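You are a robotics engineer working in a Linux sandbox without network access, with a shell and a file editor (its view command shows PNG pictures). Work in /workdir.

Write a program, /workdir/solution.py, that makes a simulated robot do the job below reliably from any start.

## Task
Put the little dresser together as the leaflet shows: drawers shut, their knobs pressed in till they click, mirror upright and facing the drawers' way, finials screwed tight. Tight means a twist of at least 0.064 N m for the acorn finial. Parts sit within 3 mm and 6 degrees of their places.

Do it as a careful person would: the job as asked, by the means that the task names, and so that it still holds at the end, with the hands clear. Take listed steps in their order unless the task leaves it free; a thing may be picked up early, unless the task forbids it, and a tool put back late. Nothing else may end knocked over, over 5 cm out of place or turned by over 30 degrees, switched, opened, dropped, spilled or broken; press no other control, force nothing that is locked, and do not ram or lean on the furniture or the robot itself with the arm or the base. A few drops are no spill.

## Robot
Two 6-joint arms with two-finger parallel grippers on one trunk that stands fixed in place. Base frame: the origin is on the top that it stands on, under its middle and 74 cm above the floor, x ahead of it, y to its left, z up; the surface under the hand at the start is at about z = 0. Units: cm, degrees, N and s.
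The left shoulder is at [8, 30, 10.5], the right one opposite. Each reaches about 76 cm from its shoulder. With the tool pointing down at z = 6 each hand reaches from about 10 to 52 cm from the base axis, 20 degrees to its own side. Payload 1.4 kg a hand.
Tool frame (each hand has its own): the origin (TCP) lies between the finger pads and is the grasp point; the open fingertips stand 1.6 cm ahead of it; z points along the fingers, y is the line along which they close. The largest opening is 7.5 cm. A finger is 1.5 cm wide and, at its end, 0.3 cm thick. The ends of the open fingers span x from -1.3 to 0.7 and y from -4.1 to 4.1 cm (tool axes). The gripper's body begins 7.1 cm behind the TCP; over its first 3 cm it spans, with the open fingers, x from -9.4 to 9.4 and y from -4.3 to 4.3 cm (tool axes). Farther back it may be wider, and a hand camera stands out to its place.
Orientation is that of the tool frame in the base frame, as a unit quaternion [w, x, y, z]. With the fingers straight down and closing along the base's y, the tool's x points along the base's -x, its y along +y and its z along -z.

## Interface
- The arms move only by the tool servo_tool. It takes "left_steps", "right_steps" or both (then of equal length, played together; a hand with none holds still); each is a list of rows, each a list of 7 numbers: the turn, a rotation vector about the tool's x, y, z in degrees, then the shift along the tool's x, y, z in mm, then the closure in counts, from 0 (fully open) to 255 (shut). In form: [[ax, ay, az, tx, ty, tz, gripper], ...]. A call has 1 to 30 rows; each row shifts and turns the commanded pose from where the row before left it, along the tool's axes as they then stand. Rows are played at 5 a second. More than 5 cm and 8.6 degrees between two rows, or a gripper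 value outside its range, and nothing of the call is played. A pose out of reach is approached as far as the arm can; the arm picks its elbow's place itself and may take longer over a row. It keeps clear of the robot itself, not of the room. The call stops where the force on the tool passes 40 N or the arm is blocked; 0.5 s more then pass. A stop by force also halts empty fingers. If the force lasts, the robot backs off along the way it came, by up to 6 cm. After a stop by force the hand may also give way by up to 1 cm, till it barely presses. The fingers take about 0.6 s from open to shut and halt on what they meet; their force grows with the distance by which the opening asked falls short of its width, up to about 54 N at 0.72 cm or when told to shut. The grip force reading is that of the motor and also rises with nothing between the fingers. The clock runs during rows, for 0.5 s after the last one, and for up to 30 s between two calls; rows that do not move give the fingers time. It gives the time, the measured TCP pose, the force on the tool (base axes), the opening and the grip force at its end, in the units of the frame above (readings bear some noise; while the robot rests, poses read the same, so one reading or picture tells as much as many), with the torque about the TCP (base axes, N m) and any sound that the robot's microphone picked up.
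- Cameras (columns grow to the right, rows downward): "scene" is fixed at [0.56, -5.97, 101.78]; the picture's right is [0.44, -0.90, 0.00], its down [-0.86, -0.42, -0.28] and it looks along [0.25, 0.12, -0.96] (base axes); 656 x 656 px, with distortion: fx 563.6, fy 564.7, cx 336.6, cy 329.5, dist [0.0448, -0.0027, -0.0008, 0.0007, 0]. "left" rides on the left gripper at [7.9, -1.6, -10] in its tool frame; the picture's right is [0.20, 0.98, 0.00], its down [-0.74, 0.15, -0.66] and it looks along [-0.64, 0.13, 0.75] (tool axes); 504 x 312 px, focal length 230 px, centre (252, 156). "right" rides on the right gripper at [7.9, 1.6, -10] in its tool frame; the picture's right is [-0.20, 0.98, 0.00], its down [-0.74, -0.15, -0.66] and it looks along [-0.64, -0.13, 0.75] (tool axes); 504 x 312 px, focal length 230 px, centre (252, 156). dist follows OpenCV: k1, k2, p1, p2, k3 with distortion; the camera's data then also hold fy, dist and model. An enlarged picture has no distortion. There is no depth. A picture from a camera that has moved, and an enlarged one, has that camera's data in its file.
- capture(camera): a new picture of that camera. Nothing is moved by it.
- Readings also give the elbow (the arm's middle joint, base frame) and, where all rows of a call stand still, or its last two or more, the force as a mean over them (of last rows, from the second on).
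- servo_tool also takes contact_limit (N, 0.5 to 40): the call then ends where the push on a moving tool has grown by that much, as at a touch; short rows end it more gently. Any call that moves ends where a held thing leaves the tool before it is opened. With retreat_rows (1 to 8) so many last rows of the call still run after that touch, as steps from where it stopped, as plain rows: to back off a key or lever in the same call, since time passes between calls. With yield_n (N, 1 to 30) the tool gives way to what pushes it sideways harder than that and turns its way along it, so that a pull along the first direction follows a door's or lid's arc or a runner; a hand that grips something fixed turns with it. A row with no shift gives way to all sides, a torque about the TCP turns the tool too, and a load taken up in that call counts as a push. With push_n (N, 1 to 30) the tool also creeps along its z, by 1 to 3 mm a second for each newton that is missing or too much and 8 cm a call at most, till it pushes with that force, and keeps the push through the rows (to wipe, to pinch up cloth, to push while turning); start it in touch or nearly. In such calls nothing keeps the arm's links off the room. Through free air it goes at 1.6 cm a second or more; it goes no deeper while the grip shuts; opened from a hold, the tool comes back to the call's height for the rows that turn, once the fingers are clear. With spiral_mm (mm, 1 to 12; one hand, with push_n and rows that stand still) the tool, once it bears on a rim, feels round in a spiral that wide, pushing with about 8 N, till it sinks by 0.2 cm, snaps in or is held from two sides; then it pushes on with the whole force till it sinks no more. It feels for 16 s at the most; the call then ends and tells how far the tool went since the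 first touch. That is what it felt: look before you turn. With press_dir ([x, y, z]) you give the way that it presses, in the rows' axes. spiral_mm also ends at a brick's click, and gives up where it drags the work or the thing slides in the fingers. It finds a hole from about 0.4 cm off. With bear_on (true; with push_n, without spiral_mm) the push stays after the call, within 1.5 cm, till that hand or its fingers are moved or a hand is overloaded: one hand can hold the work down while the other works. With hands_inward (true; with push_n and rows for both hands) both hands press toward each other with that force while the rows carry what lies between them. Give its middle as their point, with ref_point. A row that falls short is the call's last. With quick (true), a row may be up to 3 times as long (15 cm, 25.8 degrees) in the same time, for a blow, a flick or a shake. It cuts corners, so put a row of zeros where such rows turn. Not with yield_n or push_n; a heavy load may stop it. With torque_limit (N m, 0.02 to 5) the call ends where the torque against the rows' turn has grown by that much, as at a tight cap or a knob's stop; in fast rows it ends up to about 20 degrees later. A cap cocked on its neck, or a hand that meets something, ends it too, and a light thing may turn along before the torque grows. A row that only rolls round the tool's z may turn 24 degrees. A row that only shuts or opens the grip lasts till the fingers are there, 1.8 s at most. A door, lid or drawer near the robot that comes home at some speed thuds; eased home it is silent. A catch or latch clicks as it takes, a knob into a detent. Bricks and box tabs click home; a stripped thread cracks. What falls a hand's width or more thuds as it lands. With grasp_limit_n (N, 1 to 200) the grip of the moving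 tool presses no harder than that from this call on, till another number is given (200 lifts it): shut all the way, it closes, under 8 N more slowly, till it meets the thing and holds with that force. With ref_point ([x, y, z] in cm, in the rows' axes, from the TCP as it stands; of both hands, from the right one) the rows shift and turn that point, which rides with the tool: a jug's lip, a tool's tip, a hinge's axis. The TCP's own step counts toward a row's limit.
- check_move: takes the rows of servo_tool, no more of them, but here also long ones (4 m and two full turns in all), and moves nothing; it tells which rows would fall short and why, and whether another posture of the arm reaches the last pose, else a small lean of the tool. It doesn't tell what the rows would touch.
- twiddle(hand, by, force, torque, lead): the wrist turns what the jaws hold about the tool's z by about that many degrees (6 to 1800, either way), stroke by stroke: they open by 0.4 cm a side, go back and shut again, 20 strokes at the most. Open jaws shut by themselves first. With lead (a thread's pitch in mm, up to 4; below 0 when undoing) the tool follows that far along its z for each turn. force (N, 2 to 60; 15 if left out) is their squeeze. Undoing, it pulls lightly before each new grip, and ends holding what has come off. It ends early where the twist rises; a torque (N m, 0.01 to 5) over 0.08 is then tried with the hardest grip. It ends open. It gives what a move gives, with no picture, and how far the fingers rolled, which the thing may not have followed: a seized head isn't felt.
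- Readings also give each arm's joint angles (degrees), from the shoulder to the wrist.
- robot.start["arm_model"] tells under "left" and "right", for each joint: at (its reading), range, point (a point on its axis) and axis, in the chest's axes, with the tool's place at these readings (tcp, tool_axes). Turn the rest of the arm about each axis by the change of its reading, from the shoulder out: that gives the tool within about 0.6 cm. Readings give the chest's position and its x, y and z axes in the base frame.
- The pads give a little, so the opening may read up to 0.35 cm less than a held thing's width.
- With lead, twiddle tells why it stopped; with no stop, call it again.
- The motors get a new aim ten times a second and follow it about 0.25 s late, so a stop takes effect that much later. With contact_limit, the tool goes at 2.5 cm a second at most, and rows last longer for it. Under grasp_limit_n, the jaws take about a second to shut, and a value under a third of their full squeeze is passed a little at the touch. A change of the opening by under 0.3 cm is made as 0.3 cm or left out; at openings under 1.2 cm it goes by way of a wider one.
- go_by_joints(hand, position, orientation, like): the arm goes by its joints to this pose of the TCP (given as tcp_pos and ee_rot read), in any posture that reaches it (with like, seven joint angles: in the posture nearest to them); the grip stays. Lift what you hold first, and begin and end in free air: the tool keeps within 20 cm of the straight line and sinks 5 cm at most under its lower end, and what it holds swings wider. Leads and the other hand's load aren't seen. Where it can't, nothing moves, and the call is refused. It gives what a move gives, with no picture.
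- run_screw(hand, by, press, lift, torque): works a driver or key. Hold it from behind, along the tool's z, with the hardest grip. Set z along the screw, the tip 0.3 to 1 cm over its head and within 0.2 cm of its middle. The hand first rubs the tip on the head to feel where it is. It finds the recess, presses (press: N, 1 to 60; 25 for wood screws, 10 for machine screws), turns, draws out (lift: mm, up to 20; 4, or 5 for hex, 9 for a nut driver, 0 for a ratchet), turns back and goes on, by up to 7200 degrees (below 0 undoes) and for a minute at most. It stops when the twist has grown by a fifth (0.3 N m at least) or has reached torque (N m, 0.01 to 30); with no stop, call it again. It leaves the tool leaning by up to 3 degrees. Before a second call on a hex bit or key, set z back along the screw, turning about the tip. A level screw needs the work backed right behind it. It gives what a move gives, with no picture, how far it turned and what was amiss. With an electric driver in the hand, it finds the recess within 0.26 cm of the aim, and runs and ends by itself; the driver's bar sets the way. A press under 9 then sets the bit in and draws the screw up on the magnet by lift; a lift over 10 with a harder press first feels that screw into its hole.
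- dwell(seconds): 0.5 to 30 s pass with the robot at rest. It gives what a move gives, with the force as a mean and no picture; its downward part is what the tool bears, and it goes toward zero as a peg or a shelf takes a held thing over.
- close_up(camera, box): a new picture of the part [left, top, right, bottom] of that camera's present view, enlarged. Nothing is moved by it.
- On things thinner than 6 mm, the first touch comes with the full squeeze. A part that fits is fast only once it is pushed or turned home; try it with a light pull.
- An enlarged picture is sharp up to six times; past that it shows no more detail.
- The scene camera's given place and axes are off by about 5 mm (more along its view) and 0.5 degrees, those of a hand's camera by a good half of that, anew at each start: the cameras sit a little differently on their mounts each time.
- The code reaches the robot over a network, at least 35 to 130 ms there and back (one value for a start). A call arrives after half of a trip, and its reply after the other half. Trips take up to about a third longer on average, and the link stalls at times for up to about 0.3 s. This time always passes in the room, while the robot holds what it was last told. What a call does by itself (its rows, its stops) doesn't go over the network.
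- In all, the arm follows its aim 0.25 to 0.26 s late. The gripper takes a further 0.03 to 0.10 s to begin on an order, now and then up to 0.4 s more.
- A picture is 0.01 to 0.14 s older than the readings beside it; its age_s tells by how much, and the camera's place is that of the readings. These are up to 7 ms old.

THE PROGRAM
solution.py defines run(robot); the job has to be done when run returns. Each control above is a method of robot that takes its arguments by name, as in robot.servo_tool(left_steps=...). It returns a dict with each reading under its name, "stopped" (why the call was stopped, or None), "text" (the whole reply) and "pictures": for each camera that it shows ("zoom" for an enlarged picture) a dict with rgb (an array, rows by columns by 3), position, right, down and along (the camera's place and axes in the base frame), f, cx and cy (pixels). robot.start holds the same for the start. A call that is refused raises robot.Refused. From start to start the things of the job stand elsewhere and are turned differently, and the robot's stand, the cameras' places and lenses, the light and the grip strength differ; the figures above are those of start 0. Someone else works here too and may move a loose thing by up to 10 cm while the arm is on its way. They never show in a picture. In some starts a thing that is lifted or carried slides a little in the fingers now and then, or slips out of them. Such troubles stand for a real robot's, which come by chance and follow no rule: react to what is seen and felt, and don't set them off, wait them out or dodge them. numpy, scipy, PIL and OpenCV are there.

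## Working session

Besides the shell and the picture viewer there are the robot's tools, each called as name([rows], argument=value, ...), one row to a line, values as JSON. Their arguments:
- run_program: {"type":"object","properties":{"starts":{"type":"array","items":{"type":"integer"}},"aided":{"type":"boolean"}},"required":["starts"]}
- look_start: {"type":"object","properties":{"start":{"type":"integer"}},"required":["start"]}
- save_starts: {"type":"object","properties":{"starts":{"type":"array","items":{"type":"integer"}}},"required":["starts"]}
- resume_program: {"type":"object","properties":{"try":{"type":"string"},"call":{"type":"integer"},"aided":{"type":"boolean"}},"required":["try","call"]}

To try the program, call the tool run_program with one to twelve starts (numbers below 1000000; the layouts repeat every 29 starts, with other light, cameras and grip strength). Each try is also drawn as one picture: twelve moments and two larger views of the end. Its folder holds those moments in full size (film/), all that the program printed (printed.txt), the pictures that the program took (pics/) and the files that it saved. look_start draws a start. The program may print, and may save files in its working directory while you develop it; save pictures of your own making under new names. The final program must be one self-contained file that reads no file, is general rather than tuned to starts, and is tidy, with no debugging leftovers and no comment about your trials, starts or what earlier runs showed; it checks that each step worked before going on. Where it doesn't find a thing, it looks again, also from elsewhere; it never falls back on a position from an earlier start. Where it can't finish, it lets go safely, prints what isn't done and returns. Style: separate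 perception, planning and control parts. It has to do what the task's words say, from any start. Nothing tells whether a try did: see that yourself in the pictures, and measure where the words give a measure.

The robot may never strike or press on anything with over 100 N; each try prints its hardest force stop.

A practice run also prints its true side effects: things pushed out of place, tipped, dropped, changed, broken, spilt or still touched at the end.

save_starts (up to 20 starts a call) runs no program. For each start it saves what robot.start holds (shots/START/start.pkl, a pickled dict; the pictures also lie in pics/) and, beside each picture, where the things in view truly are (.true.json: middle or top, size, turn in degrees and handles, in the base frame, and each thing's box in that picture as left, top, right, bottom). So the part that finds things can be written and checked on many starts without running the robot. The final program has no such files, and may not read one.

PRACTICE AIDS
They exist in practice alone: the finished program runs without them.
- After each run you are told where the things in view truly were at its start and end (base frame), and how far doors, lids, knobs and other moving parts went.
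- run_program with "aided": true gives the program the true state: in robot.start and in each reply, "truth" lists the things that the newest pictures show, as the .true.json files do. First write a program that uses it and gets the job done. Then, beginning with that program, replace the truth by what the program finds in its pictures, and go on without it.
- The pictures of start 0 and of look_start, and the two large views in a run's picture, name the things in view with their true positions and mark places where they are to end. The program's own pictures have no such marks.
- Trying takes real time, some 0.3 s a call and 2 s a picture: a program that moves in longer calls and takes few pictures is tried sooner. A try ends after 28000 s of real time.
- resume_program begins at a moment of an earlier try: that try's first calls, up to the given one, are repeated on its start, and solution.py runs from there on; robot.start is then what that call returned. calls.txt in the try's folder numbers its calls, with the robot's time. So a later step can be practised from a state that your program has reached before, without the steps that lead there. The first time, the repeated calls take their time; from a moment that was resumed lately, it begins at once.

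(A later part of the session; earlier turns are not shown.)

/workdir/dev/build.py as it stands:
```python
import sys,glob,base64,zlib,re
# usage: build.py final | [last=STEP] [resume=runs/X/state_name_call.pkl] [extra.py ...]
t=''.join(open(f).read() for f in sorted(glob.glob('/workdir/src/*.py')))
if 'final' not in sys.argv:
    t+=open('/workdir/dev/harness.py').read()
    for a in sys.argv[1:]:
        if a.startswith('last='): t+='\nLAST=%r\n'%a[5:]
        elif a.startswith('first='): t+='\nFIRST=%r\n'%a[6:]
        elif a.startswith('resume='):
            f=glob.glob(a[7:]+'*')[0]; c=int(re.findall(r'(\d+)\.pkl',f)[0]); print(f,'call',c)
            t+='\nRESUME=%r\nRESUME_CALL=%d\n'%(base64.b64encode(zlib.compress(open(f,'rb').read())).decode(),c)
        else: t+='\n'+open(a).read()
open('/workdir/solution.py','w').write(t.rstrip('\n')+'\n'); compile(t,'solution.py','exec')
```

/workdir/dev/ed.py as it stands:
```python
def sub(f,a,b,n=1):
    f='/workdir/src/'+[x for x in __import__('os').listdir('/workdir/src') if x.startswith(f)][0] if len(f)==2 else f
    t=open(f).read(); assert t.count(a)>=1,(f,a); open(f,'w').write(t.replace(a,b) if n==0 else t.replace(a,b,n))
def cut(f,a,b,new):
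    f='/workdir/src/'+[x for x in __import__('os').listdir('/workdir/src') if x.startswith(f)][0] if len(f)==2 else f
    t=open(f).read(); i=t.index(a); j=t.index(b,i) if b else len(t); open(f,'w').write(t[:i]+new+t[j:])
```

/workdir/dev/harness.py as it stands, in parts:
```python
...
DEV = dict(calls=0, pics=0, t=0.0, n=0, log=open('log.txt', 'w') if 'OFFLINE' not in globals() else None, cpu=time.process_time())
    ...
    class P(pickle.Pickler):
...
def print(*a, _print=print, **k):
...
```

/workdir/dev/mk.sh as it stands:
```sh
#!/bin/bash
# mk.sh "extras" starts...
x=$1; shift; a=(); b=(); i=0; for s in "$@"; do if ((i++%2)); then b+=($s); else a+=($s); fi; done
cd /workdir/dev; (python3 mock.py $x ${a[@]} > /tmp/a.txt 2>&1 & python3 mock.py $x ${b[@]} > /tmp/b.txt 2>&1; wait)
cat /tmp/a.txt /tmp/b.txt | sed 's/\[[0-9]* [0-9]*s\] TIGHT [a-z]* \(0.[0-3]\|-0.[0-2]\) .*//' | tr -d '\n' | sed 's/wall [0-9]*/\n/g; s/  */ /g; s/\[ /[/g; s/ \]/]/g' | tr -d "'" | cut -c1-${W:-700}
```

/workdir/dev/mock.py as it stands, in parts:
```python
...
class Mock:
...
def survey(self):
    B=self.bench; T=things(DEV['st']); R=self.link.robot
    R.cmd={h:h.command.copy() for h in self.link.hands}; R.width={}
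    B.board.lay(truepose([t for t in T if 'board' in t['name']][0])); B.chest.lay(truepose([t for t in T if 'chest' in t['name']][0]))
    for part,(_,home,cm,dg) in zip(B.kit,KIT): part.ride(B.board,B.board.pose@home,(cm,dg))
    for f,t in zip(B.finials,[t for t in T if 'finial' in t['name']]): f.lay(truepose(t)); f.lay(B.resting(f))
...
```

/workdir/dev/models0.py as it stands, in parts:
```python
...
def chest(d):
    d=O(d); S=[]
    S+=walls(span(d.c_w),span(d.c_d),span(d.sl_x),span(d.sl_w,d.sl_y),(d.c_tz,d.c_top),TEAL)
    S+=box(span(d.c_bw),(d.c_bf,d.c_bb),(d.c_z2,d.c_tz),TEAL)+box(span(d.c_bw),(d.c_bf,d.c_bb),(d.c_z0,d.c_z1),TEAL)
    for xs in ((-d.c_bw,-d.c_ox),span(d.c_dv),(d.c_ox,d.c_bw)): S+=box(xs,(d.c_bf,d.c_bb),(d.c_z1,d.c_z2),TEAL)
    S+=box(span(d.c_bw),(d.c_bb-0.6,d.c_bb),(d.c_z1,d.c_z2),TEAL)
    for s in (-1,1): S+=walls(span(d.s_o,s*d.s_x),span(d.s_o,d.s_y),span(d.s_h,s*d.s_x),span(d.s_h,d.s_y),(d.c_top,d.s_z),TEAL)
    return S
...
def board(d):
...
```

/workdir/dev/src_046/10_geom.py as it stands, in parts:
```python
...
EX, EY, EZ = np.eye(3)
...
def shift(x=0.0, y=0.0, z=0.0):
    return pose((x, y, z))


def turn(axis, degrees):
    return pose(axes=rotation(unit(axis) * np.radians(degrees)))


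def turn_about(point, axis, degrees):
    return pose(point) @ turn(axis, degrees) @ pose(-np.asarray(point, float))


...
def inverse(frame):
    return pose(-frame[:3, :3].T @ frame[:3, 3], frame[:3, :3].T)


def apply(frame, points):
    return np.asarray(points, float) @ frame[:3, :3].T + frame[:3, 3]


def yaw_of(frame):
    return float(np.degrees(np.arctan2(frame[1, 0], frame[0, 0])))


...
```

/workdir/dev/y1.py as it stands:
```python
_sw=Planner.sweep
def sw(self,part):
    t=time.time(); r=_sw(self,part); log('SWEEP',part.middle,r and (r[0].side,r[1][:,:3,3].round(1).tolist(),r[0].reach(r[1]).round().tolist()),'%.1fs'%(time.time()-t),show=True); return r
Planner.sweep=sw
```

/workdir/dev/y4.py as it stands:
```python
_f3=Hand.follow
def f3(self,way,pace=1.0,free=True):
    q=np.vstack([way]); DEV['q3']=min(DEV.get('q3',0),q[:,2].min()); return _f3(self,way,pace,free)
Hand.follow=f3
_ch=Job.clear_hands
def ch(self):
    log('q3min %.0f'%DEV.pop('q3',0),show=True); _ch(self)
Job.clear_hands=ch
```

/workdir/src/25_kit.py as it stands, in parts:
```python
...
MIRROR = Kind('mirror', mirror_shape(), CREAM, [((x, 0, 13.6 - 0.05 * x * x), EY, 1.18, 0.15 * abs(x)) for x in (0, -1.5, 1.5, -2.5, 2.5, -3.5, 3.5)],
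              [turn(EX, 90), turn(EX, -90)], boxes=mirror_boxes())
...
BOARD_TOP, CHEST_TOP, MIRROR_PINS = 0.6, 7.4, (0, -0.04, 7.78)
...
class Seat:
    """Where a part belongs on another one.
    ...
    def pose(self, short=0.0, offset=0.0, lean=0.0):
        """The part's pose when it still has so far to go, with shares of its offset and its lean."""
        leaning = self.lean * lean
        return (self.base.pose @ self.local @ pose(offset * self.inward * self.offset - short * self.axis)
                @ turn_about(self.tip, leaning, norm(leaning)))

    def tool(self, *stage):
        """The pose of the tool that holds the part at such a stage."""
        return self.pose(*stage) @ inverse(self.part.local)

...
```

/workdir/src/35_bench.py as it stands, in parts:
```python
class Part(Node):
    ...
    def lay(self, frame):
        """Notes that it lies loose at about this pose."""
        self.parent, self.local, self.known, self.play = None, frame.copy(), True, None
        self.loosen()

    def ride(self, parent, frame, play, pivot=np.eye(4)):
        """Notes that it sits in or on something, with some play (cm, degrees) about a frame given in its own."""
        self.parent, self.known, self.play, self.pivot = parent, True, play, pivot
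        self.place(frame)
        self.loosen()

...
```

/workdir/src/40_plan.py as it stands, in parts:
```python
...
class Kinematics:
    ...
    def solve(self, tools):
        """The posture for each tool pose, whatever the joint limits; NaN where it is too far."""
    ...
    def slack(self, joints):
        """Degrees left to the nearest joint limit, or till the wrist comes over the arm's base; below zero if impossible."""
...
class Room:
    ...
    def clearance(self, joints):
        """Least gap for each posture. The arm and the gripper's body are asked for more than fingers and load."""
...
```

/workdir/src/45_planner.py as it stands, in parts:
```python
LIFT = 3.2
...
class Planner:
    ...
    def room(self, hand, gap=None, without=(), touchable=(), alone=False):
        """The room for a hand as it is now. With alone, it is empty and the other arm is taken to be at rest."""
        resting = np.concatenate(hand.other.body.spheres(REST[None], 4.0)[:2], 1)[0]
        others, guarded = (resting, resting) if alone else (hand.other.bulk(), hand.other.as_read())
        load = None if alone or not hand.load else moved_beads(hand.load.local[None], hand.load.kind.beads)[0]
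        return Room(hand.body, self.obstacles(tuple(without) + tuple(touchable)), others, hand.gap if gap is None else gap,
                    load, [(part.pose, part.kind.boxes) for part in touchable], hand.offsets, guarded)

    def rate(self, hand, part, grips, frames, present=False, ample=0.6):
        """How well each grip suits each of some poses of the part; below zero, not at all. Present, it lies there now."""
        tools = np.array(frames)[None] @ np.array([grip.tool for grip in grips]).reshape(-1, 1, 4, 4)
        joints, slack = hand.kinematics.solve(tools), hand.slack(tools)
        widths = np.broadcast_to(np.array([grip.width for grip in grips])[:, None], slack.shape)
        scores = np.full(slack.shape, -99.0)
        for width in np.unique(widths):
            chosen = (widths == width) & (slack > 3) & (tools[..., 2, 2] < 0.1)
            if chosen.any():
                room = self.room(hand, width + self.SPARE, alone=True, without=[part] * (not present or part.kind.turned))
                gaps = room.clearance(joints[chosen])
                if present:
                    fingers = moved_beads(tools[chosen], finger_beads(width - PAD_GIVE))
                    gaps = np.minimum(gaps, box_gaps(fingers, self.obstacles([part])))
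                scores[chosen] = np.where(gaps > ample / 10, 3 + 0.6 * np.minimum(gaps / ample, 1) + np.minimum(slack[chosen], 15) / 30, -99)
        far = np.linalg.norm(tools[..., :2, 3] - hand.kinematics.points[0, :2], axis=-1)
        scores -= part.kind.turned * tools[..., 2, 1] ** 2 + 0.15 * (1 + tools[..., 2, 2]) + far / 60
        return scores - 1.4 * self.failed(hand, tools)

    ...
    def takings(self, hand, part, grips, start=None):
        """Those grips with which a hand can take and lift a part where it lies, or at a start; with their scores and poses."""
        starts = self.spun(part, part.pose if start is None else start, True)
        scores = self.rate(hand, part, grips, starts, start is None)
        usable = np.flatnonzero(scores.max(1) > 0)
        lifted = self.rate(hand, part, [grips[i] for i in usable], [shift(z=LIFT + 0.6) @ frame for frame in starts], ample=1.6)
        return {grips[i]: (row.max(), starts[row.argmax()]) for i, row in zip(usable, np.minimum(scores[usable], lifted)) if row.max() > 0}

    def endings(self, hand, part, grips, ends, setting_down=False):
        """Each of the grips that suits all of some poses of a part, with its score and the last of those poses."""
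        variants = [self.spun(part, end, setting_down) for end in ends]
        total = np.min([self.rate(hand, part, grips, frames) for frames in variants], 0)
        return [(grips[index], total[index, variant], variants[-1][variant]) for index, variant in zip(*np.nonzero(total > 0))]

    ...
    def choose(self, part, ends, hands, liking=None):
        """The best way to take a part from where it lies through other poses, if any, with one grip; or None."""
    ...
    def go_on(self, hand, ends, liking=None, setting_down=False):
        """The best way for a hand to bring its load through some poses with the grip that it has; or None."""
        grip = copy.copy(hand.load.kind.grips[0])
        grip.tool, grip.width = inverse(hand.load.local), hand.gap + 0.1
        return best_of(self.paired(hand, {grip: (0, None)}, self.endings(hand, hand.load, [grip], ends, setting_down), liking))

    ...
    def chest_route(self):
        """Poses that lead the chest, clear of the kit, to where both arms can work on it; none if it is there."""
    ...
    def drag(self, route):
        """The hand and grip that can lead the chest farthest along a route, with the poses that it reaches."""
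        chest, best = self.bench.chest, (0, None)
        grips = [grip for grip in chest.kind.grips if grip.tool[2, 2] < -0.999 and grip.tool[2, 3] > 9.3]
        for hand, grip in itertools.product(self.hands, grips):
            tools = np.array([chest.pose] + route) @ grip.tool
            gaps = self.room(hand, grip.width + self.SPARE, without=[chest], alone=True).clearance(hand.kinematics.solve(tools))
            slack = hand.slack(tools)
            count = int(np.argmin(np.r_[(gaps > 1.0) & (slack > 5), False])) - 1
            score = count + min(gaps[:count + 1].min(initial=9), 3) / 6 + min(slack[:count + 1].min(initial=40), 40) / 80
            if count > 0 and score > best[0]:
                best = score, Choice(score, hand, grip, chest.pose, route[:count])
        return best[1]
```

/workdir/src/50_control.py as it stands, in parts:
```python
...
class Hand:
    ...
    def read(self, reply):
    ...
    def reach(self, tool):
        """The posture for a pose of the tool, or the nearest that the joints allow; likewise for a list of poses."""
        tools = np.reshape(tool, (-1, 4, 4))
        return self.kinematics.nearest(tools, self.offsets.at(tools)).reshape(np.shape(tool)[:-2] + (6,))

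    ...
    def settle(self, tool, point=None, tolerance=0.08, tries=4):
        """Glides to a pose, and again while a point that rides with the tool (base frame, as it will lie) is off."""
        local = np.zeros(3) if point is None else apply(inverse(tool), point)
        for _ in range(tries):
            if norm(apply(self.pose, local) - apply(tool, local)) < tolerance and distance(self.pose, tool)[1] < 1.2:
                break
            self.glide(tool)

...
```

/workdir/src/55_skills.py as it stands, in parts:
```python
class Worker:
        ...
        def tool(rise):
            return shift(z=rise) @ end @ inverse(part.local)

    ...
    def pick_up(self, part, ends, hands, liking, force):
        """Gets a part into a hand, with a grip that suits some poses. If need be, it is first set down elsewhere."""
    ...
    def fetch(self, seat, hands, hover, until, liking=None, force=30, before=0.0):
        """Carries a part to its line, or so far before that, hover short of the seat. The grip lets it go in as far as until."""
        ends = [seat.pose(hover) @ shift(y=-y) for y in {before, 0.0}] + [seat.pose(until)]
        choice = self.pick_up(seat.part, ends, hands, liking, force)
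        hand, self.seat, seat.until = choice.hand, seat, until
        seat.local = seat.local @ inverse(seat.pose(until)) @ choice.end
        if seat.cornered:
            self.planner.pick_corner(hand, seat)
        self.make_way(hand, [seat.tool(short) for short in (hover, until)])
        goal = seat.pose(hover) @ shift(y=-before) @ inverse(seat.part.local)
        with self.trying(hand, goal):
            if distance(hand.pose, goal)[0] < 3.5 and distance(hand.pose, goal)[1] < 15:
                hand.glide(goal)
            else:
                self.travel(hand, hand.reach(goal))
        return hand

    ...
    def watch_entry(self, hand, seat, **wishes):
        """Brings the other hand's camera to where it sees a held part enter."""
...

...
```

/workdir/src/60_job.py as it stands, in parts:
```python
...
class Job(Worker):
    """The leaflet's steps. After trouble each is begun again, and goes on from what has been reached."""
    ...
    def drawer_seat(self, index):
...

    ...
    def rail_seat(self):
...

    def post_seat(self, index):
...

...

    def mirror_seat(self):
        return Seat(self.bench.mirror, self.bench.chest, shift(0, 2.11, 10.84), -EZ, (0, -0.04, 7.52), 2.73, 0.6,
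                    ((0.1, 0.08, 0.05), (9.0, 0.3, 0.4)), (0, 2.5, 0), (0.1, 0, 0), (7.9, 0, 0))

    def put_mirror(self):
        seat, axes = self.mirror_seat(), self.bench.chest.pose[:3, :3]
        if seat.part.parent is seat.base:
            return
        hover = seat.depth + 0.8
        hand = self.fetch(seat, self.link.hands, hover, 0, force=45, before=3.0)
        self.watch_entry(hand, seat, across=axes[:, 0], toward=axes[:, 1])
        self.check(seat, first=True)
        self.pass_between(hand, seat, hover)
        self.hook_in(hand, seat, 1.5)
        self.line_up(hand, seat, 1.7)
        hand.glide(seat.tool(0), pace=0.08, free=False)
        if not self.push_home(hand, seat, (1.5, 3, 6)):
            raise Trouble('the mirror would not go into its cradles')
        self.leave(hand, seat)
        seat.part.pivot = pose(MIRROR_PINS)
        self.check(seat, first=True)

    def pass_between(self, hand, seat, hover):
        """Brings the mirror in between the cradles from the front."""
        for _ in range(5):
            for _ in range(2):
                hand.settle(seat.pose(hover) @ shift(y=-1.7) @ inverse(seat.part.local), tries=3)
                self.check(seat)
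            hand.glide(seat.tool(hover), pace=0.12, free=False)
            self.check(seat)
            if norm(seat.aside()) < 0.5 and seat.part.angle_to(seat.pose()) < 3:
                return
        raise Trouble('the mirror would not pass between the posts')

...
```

```bash
cd /workdir/dev; cat > y5.py <<'EOF'
_pm=Job.put_mirror
def pm(self):
    seat=self.mirror_seat(); P=self.planner; part=seat.part; h=self.link.right
    G=[g for g in part.kind.grips if abs(g.point[0])in(0,3.5) and g.tool[2,2]<-0.6 and abs(apply(inverse(g.tool),g.point)[2]-1.0)<0.01 and round(np.degrees(np.arcsin(g.tool[0,2])))%10==0]
    E=[part.pose,shift(z=3.8)@part.pose,seat.pose(3.5),seat.pose(0)]
    S=P.rate(h,part,G,E)
    for g,s in zip(G,S):
        q=[h.kinematics.solve(e@g.tool) for e in E]
        if abs(q[0][5])<135 and abs(q[2][5])<135: print(g.point[0],g.axis[1],round(np.degrees(np.arcsin(g.tool[0,2]))),s.round(0).clip(-1),q[0].round()[2:],q[1].round()[2:],q[2].round()[2:])
    raise SystemExit
Job.put_mirror=pm
EOF
python3 mock.py y5.py 11 | sed 's/  */ /g; s/\. / /g' | cut -c1-220 | head -60
```

```text
S11 [95 209s] MOVE knob left [[-32.0, -8.0], [-32.0, 1.0]]
0.0 1.0 0 [ 3 -1 -1 -1.] [-14 -5 0 -93.] [-27 5 0 -93.] [ nan nan 0 -127.]
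0.0 1.0 -10 [ 3 -1 -1 -1.] [-12 -7 10 -88.] [-23 2 10 -88.] [ nan nan 8 -124.]
0.0 1.0 -20 [ 3 -1 -1 -1.] [ -9 -8 20 -83.] [-20 1 20 -83.] [ nan nan 17 -121.]
0.0 1.0 -30 [ 3 -1 -1 -1.] [ -7 -9 29 -78.] [-17 0 29 -78.] [ -61 12 27 -120.]
0.0 1.0 -40 [ 3 -1 -1 -1.] [ -6 -8 39 -73.] [-14 1 39 -73.] [ -35 -6 36 -120.]
0.0 1.0 -50 [ 3 -1 -1 -1.] [ -4 -6 47 -66.] [-12 2 47 -66.] [ -19 -20 45 -121.]
0.0 1.0 20 [-1 -1 -1 -1.] [ -21 2 -19 -103.] [ -34 12 -19 -103.] [ nan nan -14 -135.]
0.0 1.0 10 [-1 -1 -1 -1.] [-17 -2 -10 -98.] [-30 8 -10 -98.] [ nan nan -8 -130.]
0.0 -1.0 0 [-1 -1 -1 -1.] [-19 -4 0 74.] [-33 7 0 74.] [nan nan 0 45.]
0.0 -1.0 10 [-1 -1 -1 -1.] [-22 -1 -9 69.] [-35 9 -9 69.] [nan nan -7 42.]
0.0 -1.0 20 [-1 -1 -1 -1.] [-24 2 -18 64.] [-37 12 -18 64.] [ nan nan -13 39.]
0.0 -1.0 30 [-1 -1 -1 -1.] [-26 6 -26 59.] [-38 16 -26 59.] [ nan nan -18 35.]
0.0 -1.0 40 [-1 -1 -1 -1.] [-28 11 -34 53.] [-40 21 -34 53.] [ nan nan -23 30.]
0.0 -1.0 50 [-1 -1 -1 -1.] [-31 17 -40 46.] [-41 27 -40 46.] [ nan nan -27 25.]
0.0 -1.0 -50 [-1 -1 -1 3.] [-11 -2 49 101.] [-21 7 49 101.] [-61 -2 42 49.]
0.0 -1.0 -40 [ 3 -1 -1 -1.] [-12 -5 40 94.] [-23 4 40 94.] [nan nan 33 50.]
0.0 -1.0 -30 [ 3 -1 -1 -1.] [-13 -7 30 88.] [-25 3 30 88.] [nan nan 24 50.]
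0.0 -1.0 -20 [ 3 -1 -1 -1.] [-15 -7 20 83.] [-28 3 20 83.] [nan nan 15 49.]
0.0 -1.0 -10 [ 3 -1 -1 -1.] [-17 -5 10 78.] [-30 5 10 78.] [nan nan 7 47.]
-3.5 1.0 0 [ 3 -1 -1 -1.] [-14 -6 0 -98.] [-26 3 0 -98.] [ nan nan 0 -130.]
-3.5 1.0 -10 [ 3 -1 -1 -1.] [-10 -10 10 -94.] [-21 -0 10 -94.] [ nan nan 8 -128.]
-3.5 1.0 -20 [ 3 -1 -1 -1.] [ -6 -12 20 -89.] [-16 -3 20 -89.] [ nan nan 16 -126.]
-3.5 1.0 -30 [ 3 3 -1 -1.] [ -3 -14 30 -84.] [-12 -5 30 -84.] [ -76 16 25 -125.]
-3.5 1.0 -40 [ 3 3 -1 -1.] [ -1 -15 40 -79.] [ -9 -6 40 -79.] [ -37 -10 34 -125.]
-3.5 1.0 -50 [ 3 3 -1 -1.] [ 1 -14 49 -74.] [ -6 -6 49 -74.] [ -19 -26 43 -128.]
-3.5 1.0 10 [-1 -1 -1 -1.] [ -18 -2 -10 -103.] [ -31 8 -10 -103.] [ nan nan -7 -134.]
-3.5 -1.0 0 [-1 -1 -1 -1.] [-22 -4 0 69.] [-35 6 0 69.] [nan nan 0 42.]
-3.5 -1.0 10 [-1 -1 -1 -1.] [-26 0 -9 64.] [-40 11 -9 64.] [nan nan -6 39.]
-3.5 -1.0 20 [-1 -1 -1 -1.] [-30 5 -17 60.] [-44 16 -17 60.] [ nan nan -12 36.]
-3.5 -1.0 30 [-1 -1 -1 -1.] [-34 10 -25 54.] [-48 22 -25 54.] [ nan nan -17 33.]
-3.5 -1.0 40 [-1 -1 -1 -1.] [-38 17 -32 48.] [-53 28 -32 48.] [ nan nan -22 28.]
-3.5 -1.0 50 [-1 -1 -1 -1.] [-43 24 -38 42.] [-56 35 -38 42.] [ nan nan -26 24.]
-3.5 -1.0 -50 [ 3 -1 -1 3.] [ -6 -11 50 93.] [-16 -2 50 93.] [-70 -3 40 44.]
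-3.5 -1.0 -40 [ 3 -1 -1 -1.] [ -8 -12 40 87.] [-19 -3 40 87.] [nan nan 31 46.]
-3.5 -1.0 -30 [ 3 -1 -1 -1.] [-11 -11 30 82.] [-23 -2 30 82.] [nan nan 23 46.]
-3.5 -1.0 -20 [ 3 -1 -1 -1.] [-15 -10 20 77.] [-27 0 20 77.] [nan nan 15 46.]
-3.5 -1.0 -10 [ 3 -1 -1 -1.] [-18 -7 10 73.] [-31 3 10 73.] [nan nan 7 44.]
3.5 1.0 0 [ 3 -1 -1 -1.] [-13 -7 0 -87.] [-24 3 0 -87.] [ nan nan 0 -123.]
3.5 1.0 -10 [ 3 -1 -1 -1.] [-11 -7 10 -82.] [-23 2 10 -82.] [ nan nan 9 -119.]
3.5 1.0 -20 [ 3 -1 -1 -1.] [-10 -7 20 -77.] [-21 2 20 -77.] [ nan nan 18 -117.]
3.5 1.0 -30 [ 3 -1 -1 -1.] [-10 -6 29 -72.] [-19 3 29 -72.] [ -48 8 28 -115.]
3.5 1.0 -40 [-1 -1 -1 3.] [ -9 -4 37 -66.] [-18 4 37 -66.] [ -30 -5 38 -114.]
3.5 1.0 -50 [-1 -1 3 3.] [ -9 -1 46 -59.] [-16 8 46 -59.] [ -16 -16 47 -114.]
3.5 1.0 20 [-1 -1 -1 -1.] [-16 -2 -20 -98.] [-28 7 -20 -98.] [ nan nan -15 -131.]
3.5 1.0 10 [-1 -1 -1 -1.] [-14 -5 -10 -92.] [-26 5 -10 -92.] [ nan nan -8 -127.]
3.5 -1.0 0 [ 3 -1 -1 -1.] [-15 -6 0 79.] [-27 4 0 79.] [nan nan 0 48.]
3.5 -1.0 10 [-1 -1 -1 -1.] [-16 -5 -10 74.] [-27 5 -10 74.] [nan nan -7 45.]
3.5 -1.0 20 [-1 -1 -1 -1.] [-16 -3 -19 69.] [-27 7 -19 69.] [ nan nan -13 41.]
3.5 -1.0 30 [-1 -1 -1 -1.] [-17 0 -27 64.] [-28 9 -27 64.] [ nan nan -19 37.]
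3.5 -1.0 40 [-1 -1 -1 -1.] [-19 4 -35 58.] [-28 13 -35 58.] [ nan nan -24 32.]
3.5 -1.0 50 [-1 -1 -1 -1.] [-20 9 -43 50.] [-28 18 -43 50.] [ nan nan -29 27.]
3.5 -1.0 -50 [-1 -1 -1 3.] [-14 3 48 109.] [-24 13 48 109.] [-49 -3 44 55.]
3.5 -1.0 -40 [-1 -1 -1 -1.] [-13 -2 39 101.] [-25 8 39 101.] [nan nan 35 55.]
3.5 -1.0 -30 [-1 -1 -1 -1.] [-13 -4 30 94.] [-25 5 30 94.] [nan nan 25 54.]
3.5 -1.0 -20 [ 3 -1 -1 -1.] [-14 -6 20 89.] [-26 4 20 89.] [nan nan 16 53.]
3.5 -1.0 -10 [ 3 -1 -1 -1.] [-14 -6 10 84.] [-26 3 10 84.] [nan nan 8 51.]
```

```bash
cd /workdir/dev; cat > f1.py <<'EOF'
from mock import *
def setup(st):
    DEV.update(st=st); job=Job(Mock(st)); DEV['job']=job; job.survey(); return job
def margin(job,seat,ends,hands,takings):
    """largest joint slack of a feasible choice"""
    P=job.planner; best=(-9,None)
    for h in hands:
        T=takings[h]
        for g,s,e in P.endings(h,seat.part,list(T),ends):
            sl=min(h.slack(np.array([f@g.tool for f in ends+[T[g][1],shift(z=3.8)@T[g][1]]])))
            if sl>best[0]: best=(sl,h.side[0]+'%+d'%g.axis[1]+'/%d'%np.degrees(np.arcsin(g.tool[0,2])))
    return best
if __name__=='__main__':
  for st in map(int,sys.argv[1:]):
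    job=setup(st); B=job.bench; P=job.planner
    for f in B.finials: f.known=False
    r=P.chest_route(); 
    if r: B.chest.lay(r[-1])
    for s in (job.rail_seat(),job.post_seat(0),job.post_seat(1),job.drawer_seat(0),job.drawer_seat(1)): s.part.ride(s.base,s.pose(),s.play)
    c0=B.chest.pose.copy(); T={h:P.takings(h,B.mirror,MIRROR.grips) for h in job.link.hands}
    out=[]
    for dx,dy,dyaw in ((0,0,0),(0,0,8),(0,0,16),(0,0,-8),(0,0,-16),(-2,0,0),(0,-2,0),(0,2,0)):
        B.chest.lay(shift(dx,dy)@c0@turn(EZ,dyaw)); s=job.mirror_seat()
        m=margin(job,s,[s.pose(3.53)@shift(y=-3),s.pose(3.53),s.pose(0)],job.link.hands,T); out.append('%4.0f %-8s'%m)
    print('%2d'%st,B.board.pose[:2,3].round(0),c0[:2,3].round(0),'%4.0f'%yaw_of(c0),'|'.join(out),flush=True)
EOF
(python3 f1.py 0 1 2 3 4 5 6 7 8 9 10 11 12 13 14 > /tmp/a.txt & python3 f1.py 15 16 17 18 19 20 21 22 23 24 25 26 27 28 > /tmp/b.txt; wait); cat /tmp/a.txt /tmp/b.txt
```

```text
 0 [29.  4.] [35.  4.]  -90   33 l+1/65  |  39 l+1/65  |  47 l+1/65  |  20 l+1/65  |  16 r-1/-50 |  34 l+1/65  |  35 l+1/65  |  30 l+1/65  
 1 [31.  4.] [35.  4.]  -90   27 l+1/59  |  36 l+1/59  |  37 l+1/59  |  16 r-1/-50 |  16 r-1/-50 |  30 l+1/59  |  30 l+1/59  |  24 l+1/59  
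 2 [30.  2.] [35.  3.]  -90   29 l+1/59  |  35 l+1/59  |  41 l+1/59  |  17 l+1/59  |  12 r-1/-50 |  32 l+1/59  |  32 l+1/59  |  26 l+1/59  
 3 [35.  1.] [35.  1.]  -89   21 l+1/59  |  30 l+1/59  |  30 l+1/59  |   6 l+1/59  |   4 r-1/-45 |  24 l+1/59  |  25 l+1/59  |  17 l+1/59  
 4 [30.  6.] [35.  6.]  -91   22 l+1/59  |  33 l+1/59  |  41 l+1/59  |  22 r-1/-55 |  22 r-1/-55 |  25 l+1/59  |  26 l+1/59  |  22 r-1/-59 
 5 [34. -0.] [35. -0.]  -92    6 r-1/-50 |   6 r-1/-50 |  -9 None    |   7 r-1/-45 |   7 r-1/-45 |   7 r-1/-45 |   6 r-1/-50 |   6 r-1/-50 
 6 [30.  6.] [35.  6.]  -90   25 l+1/59  |  35 l+1/59  |  42 l+1/59  |  19 r-1/-55 |  19 r-1/-50 |  27 l+1/59  |  28 l+1/59  |  21 l+1/59  
 7 [30.  6.] [35.  6.]  -90   25 l+1/59  |  35 l+1/59  |  42 l+1/59  |  19 r-1/-55 |  19 r-1/-50 |  27 l+1/59  |  28 l+1/59  |  21 l+1/59  
 8 [30.  6.] [35.  6.]  -90   25 l+1/59  |  35 l+1/59  |  42 l+1/59  |  19 r-1/-55 |  19 r-1/-50 |  27 l+1/59  |  28 l+1/59  |  21 l+1/59  
 9 [32.  5.] [35.  5.]  -93   21 r-1/-55 |  18 r-1/-59 |  17 r-1/-65 |  21 r-1/-55 |  21 r-1/-55 |  21 r-1/-55 |  21 r-1/-55 |  21 r-1/-55 
10 [32.  1.] [35.  1.]  -91   10 r-1/-50 |   8 r-1/-55 |   4 r-1/-59 |  10 r-1/-45 |  10 r-1/-45 |  10 r-1/-50 |  10 r-1/-50 |  10 r-1/-50 
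11 [34.  2.] [35.  2.]  -85   -9 None    |  -9 None    |  -9 None    |  -9 None    |  -9 None    |  -9 None    |  -9 None    |  -9 None    
12 [30.  2.] [35.  2.]  -91   27 l+1/59  |  35 l+1/59  |  39 l+1/59  |  14 l+1/59  |  12 r-1/-50 |  30 l+1/59  |  30 l+1/59  |  25 l+1/59  
13 [31.  6.] [35.  6.]  -91   22 l+1/59  |  33 l+1/59  |  41 l+1/59  |  22 r-1/-55 |  22 r-1/-55 |  25 l+1/59  |  26 l+1/59  |  19 r-1/-59 
14 [30.  6.] [35.  6.]  -90   24 l+1/59  |  34 l+1/59  |  41 l+1/59  |  19 r-1/-55 |  19 r-1/-50 |  26 l+1/59  |  27 l+1/59  |  20 l+1/59  
15 [30.  6.] [35.  6.]  -89   31 l+1/65  |  38 l+1/65  |  45 l+1/65  |  19 r-1/-55 |  19 r-1/-50 |  32 l+1/65  |  33 l+1/65  |  27 l+1/65  
16 [30.  6.] [35.  6.]  -90   25 l+1/59  |  35 l+1/59  |  42 l+1/59  |  19 r-1/-55 |  19 r-1/-50 |  27 l+1/59  |  28 l+1/59  |  21 l+1/59  
17 [30. -1.] [35. -1.]  -91    5 r-1/-45 |   4 r-1/-50 |  -9 None    |   5 r-1/-45 |   6 r-1/-40 |   5 r-1/-45 |   5 r-1/-45 |   4 r-1/-50 
18 [30.  6.] [35.  6.]  -90   25 l+1/59  |  35 l+1/59  |  42 l+1/59  |  19 r-1/-55 |  19 r-1/-50 |  27 l+1/59  |  28 l+1/59  |  21 l+1/59  
19 [34. -1.] [35. -1.]  -93    7 r-1/-45 |   6 r-1/-50 |  -9 None    |   7 r-1/-45 |   7 r-1/-40 |   7 r-1/-45 |   7 r-1/-45 |   6 r-1/-50 
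20 [34.  7.] [35.  7.]  -86   18 l+1/55  |  18 l+1/55  |  18 l+1/55  |  13 r-1/-55 |  13 r-1/-50 |  18 l+1/55  |  18 l+1/55  |  17 l+1/55  
21 [30.  6.] [35.  6.]  -90   31 l+1/65  |  37 l+1/65  |  44 l+1/65  |  20 r-1/-55 |  20 r-1/-50 |  32 l+1/65  |  33 l+1/65  |  26 l+1/65  
22 [36. -2.] [35. -2.]  -90   12 l+1/59  |  12 l+1/59  |  12 l+1/59  |  11 l+1/59  |  -9 None    |  12 l+1/59  |  12 l+1/59  |  12 l+1/59  
23 [30.  6.] [35.  6.]  -89   25 l+1/59  |  35 l+1/59  |  42 l+1/59  |  18 r-1/-55 |  18 r-1/-50 |  27 l+1/59  |  28 l+1/59  |  21 l+1/59  
24 [32.  0.] [35.  0.]  -94   11 r-1/-50 |   9 r-1/-55 |   4 r-1/-55 |  11 r-1/-50 |  11 r-1/-50 |  11 r-1/-50 |  11 r-1/-50 |  11 r-1/-50 
25 [36.  0.] [35.  0.]  -90   22 l+1/59  |  27 l+1/59  |  27 l+1/59  |   7 l+1/59  |   5 r-1/-45 |  25 l+1/59  |  26 l+1/59  |  18 l+1/59  
26 [33.  1.] [35.  1.]  -88    6 r-1/-50 |   3 r-1/-55 |  -9 None    |   6 r-1/-45 |   6 r-1/-45 |   6 r-1/-50 |   6 r-1/-50 |   6 r-1/-50 
27 [28.  1.] [35.  1.]  -89   36 l+1/65  |  43 l+1/65  |  49 l+1/65  |  28 l+1/65  |  10 l+1/65  |  38 l+1/65  |  38 l+1/65  |  34 l+1/65  
28 [31.  4.] [35.  4.]  -91   25 l+1/59  |  35 l+1/59  |  36 l+1/59  |  17 r-1/-50 |  17 r-1/-50 |  27 l+1/59  |  28 l+1/59  |  21 l+1/59  
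```

```bash
cd /workdir/dev; cat > e6.py <<'EOF'
from ed import *
sub('45', '''present=False, ample=0.6):
        """How well each grip suits each of some poses of the part; below zero, not at all. Present, it lies there now."""''',
'''present=False, ample=0.6, least=3.0):
        """How well each grip suits each of some poses of the part; below zero, not at all.

        Present, it lies there now. Ample is the gap wished for, least the slack needed; below zero, the tool may lean."""''')
sub('45', "        joints, slack = hand.kinematics.solve(tools), hand.slack(tools)\n        widths", "        slack = hand.slack(tools)\n        widths")
sub('45', "(slack > 3) & (tools", "(slack > least) & (tools")
sub('45', "gaps = room.clearance(joints[chosen])", "gaps = room.clearance(hand.reach(tools[chosen]))")
sub('45', "[shift(z=LIFT + 0.6) @ frame for frame in starts], ample=1.6)", "shift(z=LIFT + 0.6) @ starts, ample=1.6, least=-2.0)")
cut('60', "    def mirror_seat(self):", "        self.watch_entry(hand, seat, across=axes", '''    def mirror_seat(self, lean=0.0):
        """The seat of the mirror when its top leans toward the front by some degrees."""
        return Seat(self.bench.mirror, self.bench.chest, shift(0, 2.11, 10.84) @ turn_about(MIRROR_PINS, EX, lean),
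                    -turn(EX, lean)[2, :3], (0, -0.04, 7.52), 2.73, 0.6, ((0.1, 0.08, 0.05), (9.0, 0.3, 0.4)),
                    (0, 2.5, 0), (0.1, 0, 0), (7.9, 0, 0))

    def put_mirror(self):
        """Hangs the mirror into its cradles, leaning if that is easier on the arm."""
        mirror, axes, hover = self.bench.mirror, self.bench.chest.pose[:3, :3], 3.5

        def ease(lean):
            ends = self.mirror_seat(lean).stages(hover, 0, 3.0)
            holder = next((hand for hand in self.link.hands if hand.load is mirror), None)
            choice = self.planner.go_on(holder, ends) if holder else self.planner.choose(mirror, ends, self.link.hands)
            return choice.score - 0.015 * lean if choice else -99

        if mirror.parent is self.bench.chest:
            return
        seat = self.mirror_seat(max((0, 6, 12), key=ease))
        hand = self.fetch(seat, self.link.hands, hover, 0, force=45, before=3.0)
''')
sub('60', "hand.settle(seat.pose(hover) @ shift(y=-1.7) @ inverse(seat.part.local), tries=3)", "hand.settle(seat.stages(hover, 0, 1.7)[0] @ inverse(seat.part.local), tries=3)")
sub('25', '''    def tool(self, *stage):''', '''    def stages(self, hover, until, before=0.0):
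        """The part's poses as it comes, from so far before its line if at all, to hover short of the seat, and goes in."""
        coming = [pose(-before * self.base.pose[:3, 1]) @ self.pose(hover)] if before else []
        return coming + [self.pose(hover), self.pose(until)]

    def tool(self, *stage):''')
sub('55', '''        ends = [seat.pose(hover) @ shift(y=-y) for y in {before, 0.0}] + [seat.pose(until)]
        choice = self.pick_up(seat.part, ends, hands, liking, force)
''', '''        choice = self.pick_up(seat.part, seat.stages(hover, until, before), hands, liking, force)
''')
sub('55', "goal = seat.pose(hover) @ shift(y=-before) @ inverse(seat.part.local)", "goal = seat.stages(hover, until, before)[0] @ inverse(seat.part.local)")
EOF
python3 e6.py; python3 - <<'EOF'
t=open('/workdir/dev/f1.py').read()
i=t.index("    for dx,dy,dyaw in"); j=t.index("    print('%2d'")
t=t[:i]+'''    for lean in (0,6,12,18):
        s=job.mirror_seat(lean); E=s.stages(3.5,0,3.0); c=P.choose(B.mirror,E,job.link.hands)
        out.append('None'.ljust(34) if c is None else '%.2f %s%+d/%d'%(c.score-0.015*lean,c.hand.side[0],c.grip.axis[1],np.degrees(np.arcsin(c.grip.tool[0,2])))+str(c.hand.slack(np.array([c.start,shift(z=3.8)@c.start]+E)@c.grip.tool).round().astype(int)).ljust(20))
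'''+t[j:]
open('/workdir/dev/f2.py','w').write(t)
EOF
(python3 f2.py 0 3 5 9 10 11 12 > /tmp/a.txt & python3 f2.py 17 19 20 22 24 26 27 > /tmp/b.txt; wait); cat /tmp/a.txt /tmp/b.txt
```

```text
 0 [29.  4.] [35.  4.]  -90 6.31 r-1/-55[13  5 27 22 33]    |6.29 r-1/-50[15  6 25 21 31]    |6.25 r-1/-45[15  7 24 21 31]    |6.19 r-1/-40[15  7 24 22 32]    
 3 [35.  1.] [35.  1.]  -89 5.69 r-1/-55[ 9  0 27 22 32]    |5.74 r-1/-50[ 8 -1 24 20 30]    |5.71 r-1/-45[ 9  0 24 21 31]    |5.67 r-1/-35[ 9  0 18 15 26]    
 5 [34. -0.] [35. -0.]  -92 5.93 r-1/-50[10  1 19 14 25]    |6.02 r-1/-45[ 8 -1 18 14 24]    |6.03 r-1/-40[ 9  0 18 15 25]    |5.97 r-1/-35[ 9  0 19 17 27]    
 9 [32.  5.] [35.  5.]  -93 6.51 r-1/-50[20 11 21 16 27]    |6.42 r-1/-50[20 11 28 24 34]    |6.34 r-1/-45[20 11 26 23 33]    |6.25 r-1/-45[20 11 32 30 40]    
10 [32.  1.] [35.  1.]  -91 6.12 r-1/-50[ 9  0 18 13 24]    |6.11 r-1/-50[ 9  0 25 21 31]    |6.11 r-1/-40[11  2 18 14 25]    |6.07 r-1/-35[11  3 18 16 26]    
11 [34.  2.] [35.  2.]  -85 5.61 r-1/-55[ 7 -2 23 17 28]    |5.59 r-1/-50[ 9  0 22 17 28]    |5.64 r-1/-45[ 7 -2 22 18 28]    |5.59 r-1/-40[ 8 -1 23 20 30]    
12 [30.  2.] [35.  2.]  -91 6.23 r-1/-50[11  3 18 13 24]    |6.21 r-1/-50[11  3 25 22 31]    |6.18 r-1/-40[13  4 17 14 25]    |6.15 r-1/-35[13  4 18 16 26]    
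17 [30. -1.] [35. -1.]  -91 5.88 r-1/-50[ 7 -1 18 13 24]    |5.88 r-1/-45[ 9  0 17 13 24]    |6.05 r-1/-40[ 7 -1 17 14 24]    |6.03 r-1/-35[ 8  0 19 17 26]    
19 [34. -1.] [35. -1.]  -93 5.97 r-1/-50[ 9  0 20 15 26]    |6.07 r-1/-45[ 7 -2 18 14 25]    |6.06 r-1/-40[ 8  0 18 16 26]    |6.02 r-1/-35[ 9  0 19 17 27]    
20 [34.  7.] [35.  7.]  -86 6.15 r-1/-55[13  5 24 17 29]    |6.10 r-1/-50[14  5 22 16 28]    |6.02 r-1/-45[14  5 21 16 28]    |5.94 r-1/-45[14  5 29 26 37]    
22 [36. -2.] [35. -2.]  -90 5.51 r-1/-50[ 8 -1 19 14 25]    |5.50 r-1/-45[ 9  0 18 14 25]    |5.55 r-1/-40[ 8 -2 18 15 25]    |5.51 r-1/-35[ 8 -1 19 17 27]    
24 [32.  0.] [35.  0.]  -94 6.26 r-1/-50[10  1 20 16 26]    |6.23 r-1/-45[11  2 19 16 26]    |6.19 r-1/-40[12  3 19 16 26]    |6.13 r-1/-35[12  3 19 17 27]    
26 [33.  1.] [35.  1.]  -88 5.82 r-1/-55[ 7 -2 25 20 30]    |5.81 r-1/-50[ 9  0 23 19 30]    |5.87 r-1/-40[ 8 -1 16 12 23]    |5.91 r-1/-35[ 8 -1 18 15 25]    
27 [28.  1.] [35.  1.]  -89 6.24 l+1/55[42 31 24 20 30]    |6.16 l+1/55[42 31 30 27 36]    |6.10 r-1/-45[ 9  0 23 20 30]    |6.11 r-1/-35[11  2 18 16 26]    
```

```bash
cd /workdir/dev; cat > e7.py <<'EOF'
from ed import *
cut('60', "    def mirror_seat(self, lean=0.0):", "        self.watch_entry(hand, seat, across=axes", '''    def mirror_seat(self):
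        return Seat(self.bench.mirror, self.bench.chest, shift(0, 2.11, 10.84), -EZ, (0, -0.04, 7.52), 2.73, 0.6,
                    ((0.1, 0.08, 0.05), (9.0, 0.3, 0.4)), (0, 2.5, 0), (0.1, 0, 0), (7.9, 0, 0))

    def put_mirror(self):
        seat, axes = self.mirror_seat(), self.bench.chest.pose[:3, :3]
        if seat.part.parent is seat.base:
            return
        hover = seat.depth + 0.8
        hand = self.fetch(seat, self.link.hands, hover, 0, force=45, before=3.0)
''')
EOF
python3 e7.py; cat > f3.py <<'EOF'
from f1 import *
def show(job,seat,hover,until,before=0,hands=None,liking=None):
    P=job.planner; E=seat.stages(hover,until,before); c=P.choose(seat.part,E,hands or job.link.hands,liking)
    if c is None: return 'None'
    T=np.array([c.start,shift(z=3.8)@c.start]+[e@inverse(E[-1])@c.end for e in E])@c.grip.tool
    return '%.1f %s %s q3 %.0f'%(c.score,c.hand.side[0],c.hand.slack(T).round().astype(int),c.hand.kinematics.solve(T)[:,2].min())
for st in map(int,sys.argv[1:]):
    job=setup(st); B=job.bench; P=job.planner
    for f in B.finials: f.known=False
    r=P.chest_route(); 
    if r: B.chest.lay(r[-1])
    out=[]
    for s,hv,un in ((job.drawer_seat(0),1.8,3),(job.drawer_seat(1),1.8,3),(job.rail_seat(),2,0),(job.post_seat(0),2,0),(job.post_seat(1),2,0)):
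        out.append(show(job,s,s.depth+hv,un,hands=[job.link.left] if un else None)); s.part.ride(s.base,s.pose(),s.play)
    print('%2d'%st,'|'.join(out).replace('  ',' '),flush=True)
EOF
(python3 f3.py 0 1 2 3 4 5 9 10 11 12 > /tmp/a.txt & python3 f3.py 15 17 19 20 22 24 25 26 27 28 > /tmp/b.txt; wait); cat /tmp/a.txt /tmp/b.txt
```

```text
 0 7.0 l [22 16 23 19] q3 -11|7.0 l [31 22 28 27] q3 16|6.6 r [30 30 20 26] q3 -29|6.6 r [29 24 27 43] q3 -41|6.6 r [12 4 12 22] q3 -25
 1 7.0 l [24 17 23 20] q3 -10|6.9 l [31 22 28 27] q3 17|6.6 r [34 31 19 26] q3 -30|6.6 r [32 25 27 42] q3 -41|6.6 r [12 4 18 27] q3 -19
 2 7.0 l [25 18 22 18] q3 -15|6.9 l [31 22 28 26] q3 13|6.6 r [32 29 20 27] q3 -26|6.6 r [26 18 17 36] q3 -51|6.5 r [ 6 -2 16 26] q3 -18
 3 6.9 l [31 21 20 15] q3 -22|6.8 l [28 20 28 25] q3 7|6.5 r [35 26 15 22] q3 -29|6.7 r [25 17 19 32] q3 -49|6.4 r [12 3 10 10] q3 -8
 4 7.0 l [22 16 25 22] q3 -3|7.0 l [31 22 28 28] q3 21|6.5 r [33 33 18 25] q3 -37|6.5 r [29 35 19 37] q3 -49|6.9 r [21 13 14 25] q3 -26
 5 6.8 l [31 22 25 20] q3 -18|6.8 l [28 19 27 25] q3 6|6.6 r [36 27 17 24] q3 -24|6.8 r [25 17 22 34] q3 -42|6.4 r [11 2 8 8] q3 -8
 9 7.0 l [26 19 25 21] q3 -5|6.9 l [30 21 28 27] q3 15|6.5 r [35 33 20 27] q3 -31|6.5 r [31 34 26 42] q3 -42|6.9 r [21 12 16 26] q3 -22
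10 6.9 l [29 20 21 16] q3 -19|6.9 l [30 21 28 26] q3 11|6.6 r [35 27 16 22] q3 -29|6.8 r [27 19 20 33] q3 -48|6.4 r [ 8 0 11 21] q3 -21
11 6.9 l [29 20 20 16] q3 -20|6.9 l [30 21 28 26] q3 11|6.5 r [34 26 18 25] q3 -27|6.5 l [61 52 15 25] q3 -10|6.4 r [ 9 0 14 14] q3 -6
12 7.0 l [25 18 22 17] q3 -16|6.9 l [30 22 28 26] q3 13|6.6 r [31 28 21 28] q3 -24|6.8 r [30 22 15 32] q3 -53|6.5 r [ 8 0 12 22] q3 -21
15 7.1 l [21 15 24 21] q3 -5|7.0 l [31 22 28 28] q3 20|6.5 r [33 32 17 24] q3 -37|6.5 r [30 30 18 36] q3 -50|6.7 r [16 8 18 28] q3 -22
17 6.9 l [29 21 24 18] q3 -22|6.8 l [30 21 27 24] q3 5|6.7 r [32 25 17 24] q3 -22|6.7 r [19 11 22 34] q3 -39|6.0 l [60 64 38 38] q3 5
19 6.8 l [31 22 24 19] q3 -21|6.8 l [28 20 27 24] q3 6|6.6 r [35 26 18 25] q3 -21|6.8 r [23 15 24 35] q3 -38|6.4 r [ 8 -1 9 9] q3 -2
20 7.0 l [25 18 24 21] q3 -4|6.9 l [30 22 28 28] q3 19|6.4 r [40 32 22 29] q3 -33|6.5 l [36 42 14 18] q3 4|6.7 r [19 10 15 25] q3 -28
22 6.8 l [33 24 23 18] q3 -25|6.7 l [27 18 26 24] q3 2|6.6 r [33 24 17 24] q3 -21|6.6 r [18 10 22 33] q3 -38|6.3 r [ 8 -1 11 16] q3 -2
24 6.9 l [30 21 21 15] q3 -21|6.8 l [29 20 28 25] q3 9|6.6 r [34 28 17 24] q3 -25|6.8 r [28 20 23 35] q3 -42|6.5 r [ 8 0 13 23] q3 -16
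25 6.8 l [31 22 25 21] q3 -16|6.8 l [27 19 28 25] q3 5|6.6 r [35 27 16 22] q3 -27|6.7 r [26 17 20 33] q3 -46|6.4 r [12 3 9 9] q3 -7
26 6.9 l [30 20 20 15] q3 -21|6.9 l [30 21 28 26] q3 11|6.6 r [36 27 20 27] q3 -24|6.7 r [25 16 16 31] q3 -52|6.4 r [11 2 10 10] q3 -10
27 7.0 l [24 17 19 15] q3 -21|6.9 l [31 22 28 26] q3 11|6.7 r [29 26 21 28] q3 -22|6.8 r [24 16 18 32] q3 -50|6.1 l [52 56 37 37] q3 10
28 7.0 l [24 18 23 20] q3 -10|6.9 l [30 22 28 27] q3 17|6.6 r [33 31 20 27] q3 -29|6.6 r [31 27 28 43] q3 -40|6.7 r [15 7 13 23] q3 -23
```

```bash
cd /workdir/dev; W=400 ./mk.sh "y1.py y4.py" 2 11 17 22 27 5 20 19; cd ..; python3 dev/build.py
```

```text
S2 [97 224s] MOVE knob left [[-32.0, -8.0], [-32.0, 1.0]][300 731s] MOVE finial right [[28.0, -13.0], [0.0, -11.0]][399 979s] q3min -51[401 992s] end pics 162 cpu 18 
S17 [2 8s] MOVE finial right [[12.0, -1.0], [31.0, -13.0]][115 265s] MOVE knob left [[-32.0, -8.0], [-32.0, 1.0]][407 1008s] q3min -48[409 1020s] end pics 162 cpu 18 
S27 [18 35s] TIGHT right -1.6 [f3, travel, brace, hold_chest, put_drawer, attempt][70 154s] MOVE knob left [[-31.0, 0.0], [1.0, -12.0]][110 242s] MOVE knob left [[-31.0, -8.0], [0.0, -12.0]][258 628s] MOVE finial right [[21.0, -13.0], [-2.0, -12.0]][416 1032s] q3min -50[419 1045s] end pics 165 cpu 23 
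S20 [96 216s] MOVE knob left [[-31.0, -8.0], [-32.0, 1.0]][387 955s] q3min -64[390 969s] end pics 159 cpu 15 
S11 [95 209s] MOVE knob left [[-32.0, -8.0], [-32.0, 1.0]][381 913s] q3min -58[383 924s] end pics 159 cpu 14 
S22 [96 216s] MOVE knob left [[-32.0, -8.0], [-32.0, 1.0]][380 931s] q3min -61[382 944s] end pics 159 cpu 15 
S5 [97 221s] MOVE knob left [[-32.0, -8.0], [-32.0, 1.0]][239 586s] MOVE finial right [[29.0, -16.0], [0.0, -11.0]][401 995s] q3min -52[403 1008s] end pics 162 cpu 19 
S19 [2 10s] MOVE finial right [[14.0, -1.0], [35.0, -7.0]][115 273s] MOVE knob left [[-32.0, -8.0], [-31.0, 1.0]][400 991s] q3min -52[402 1004s] end pics 162 cpu 17 
```

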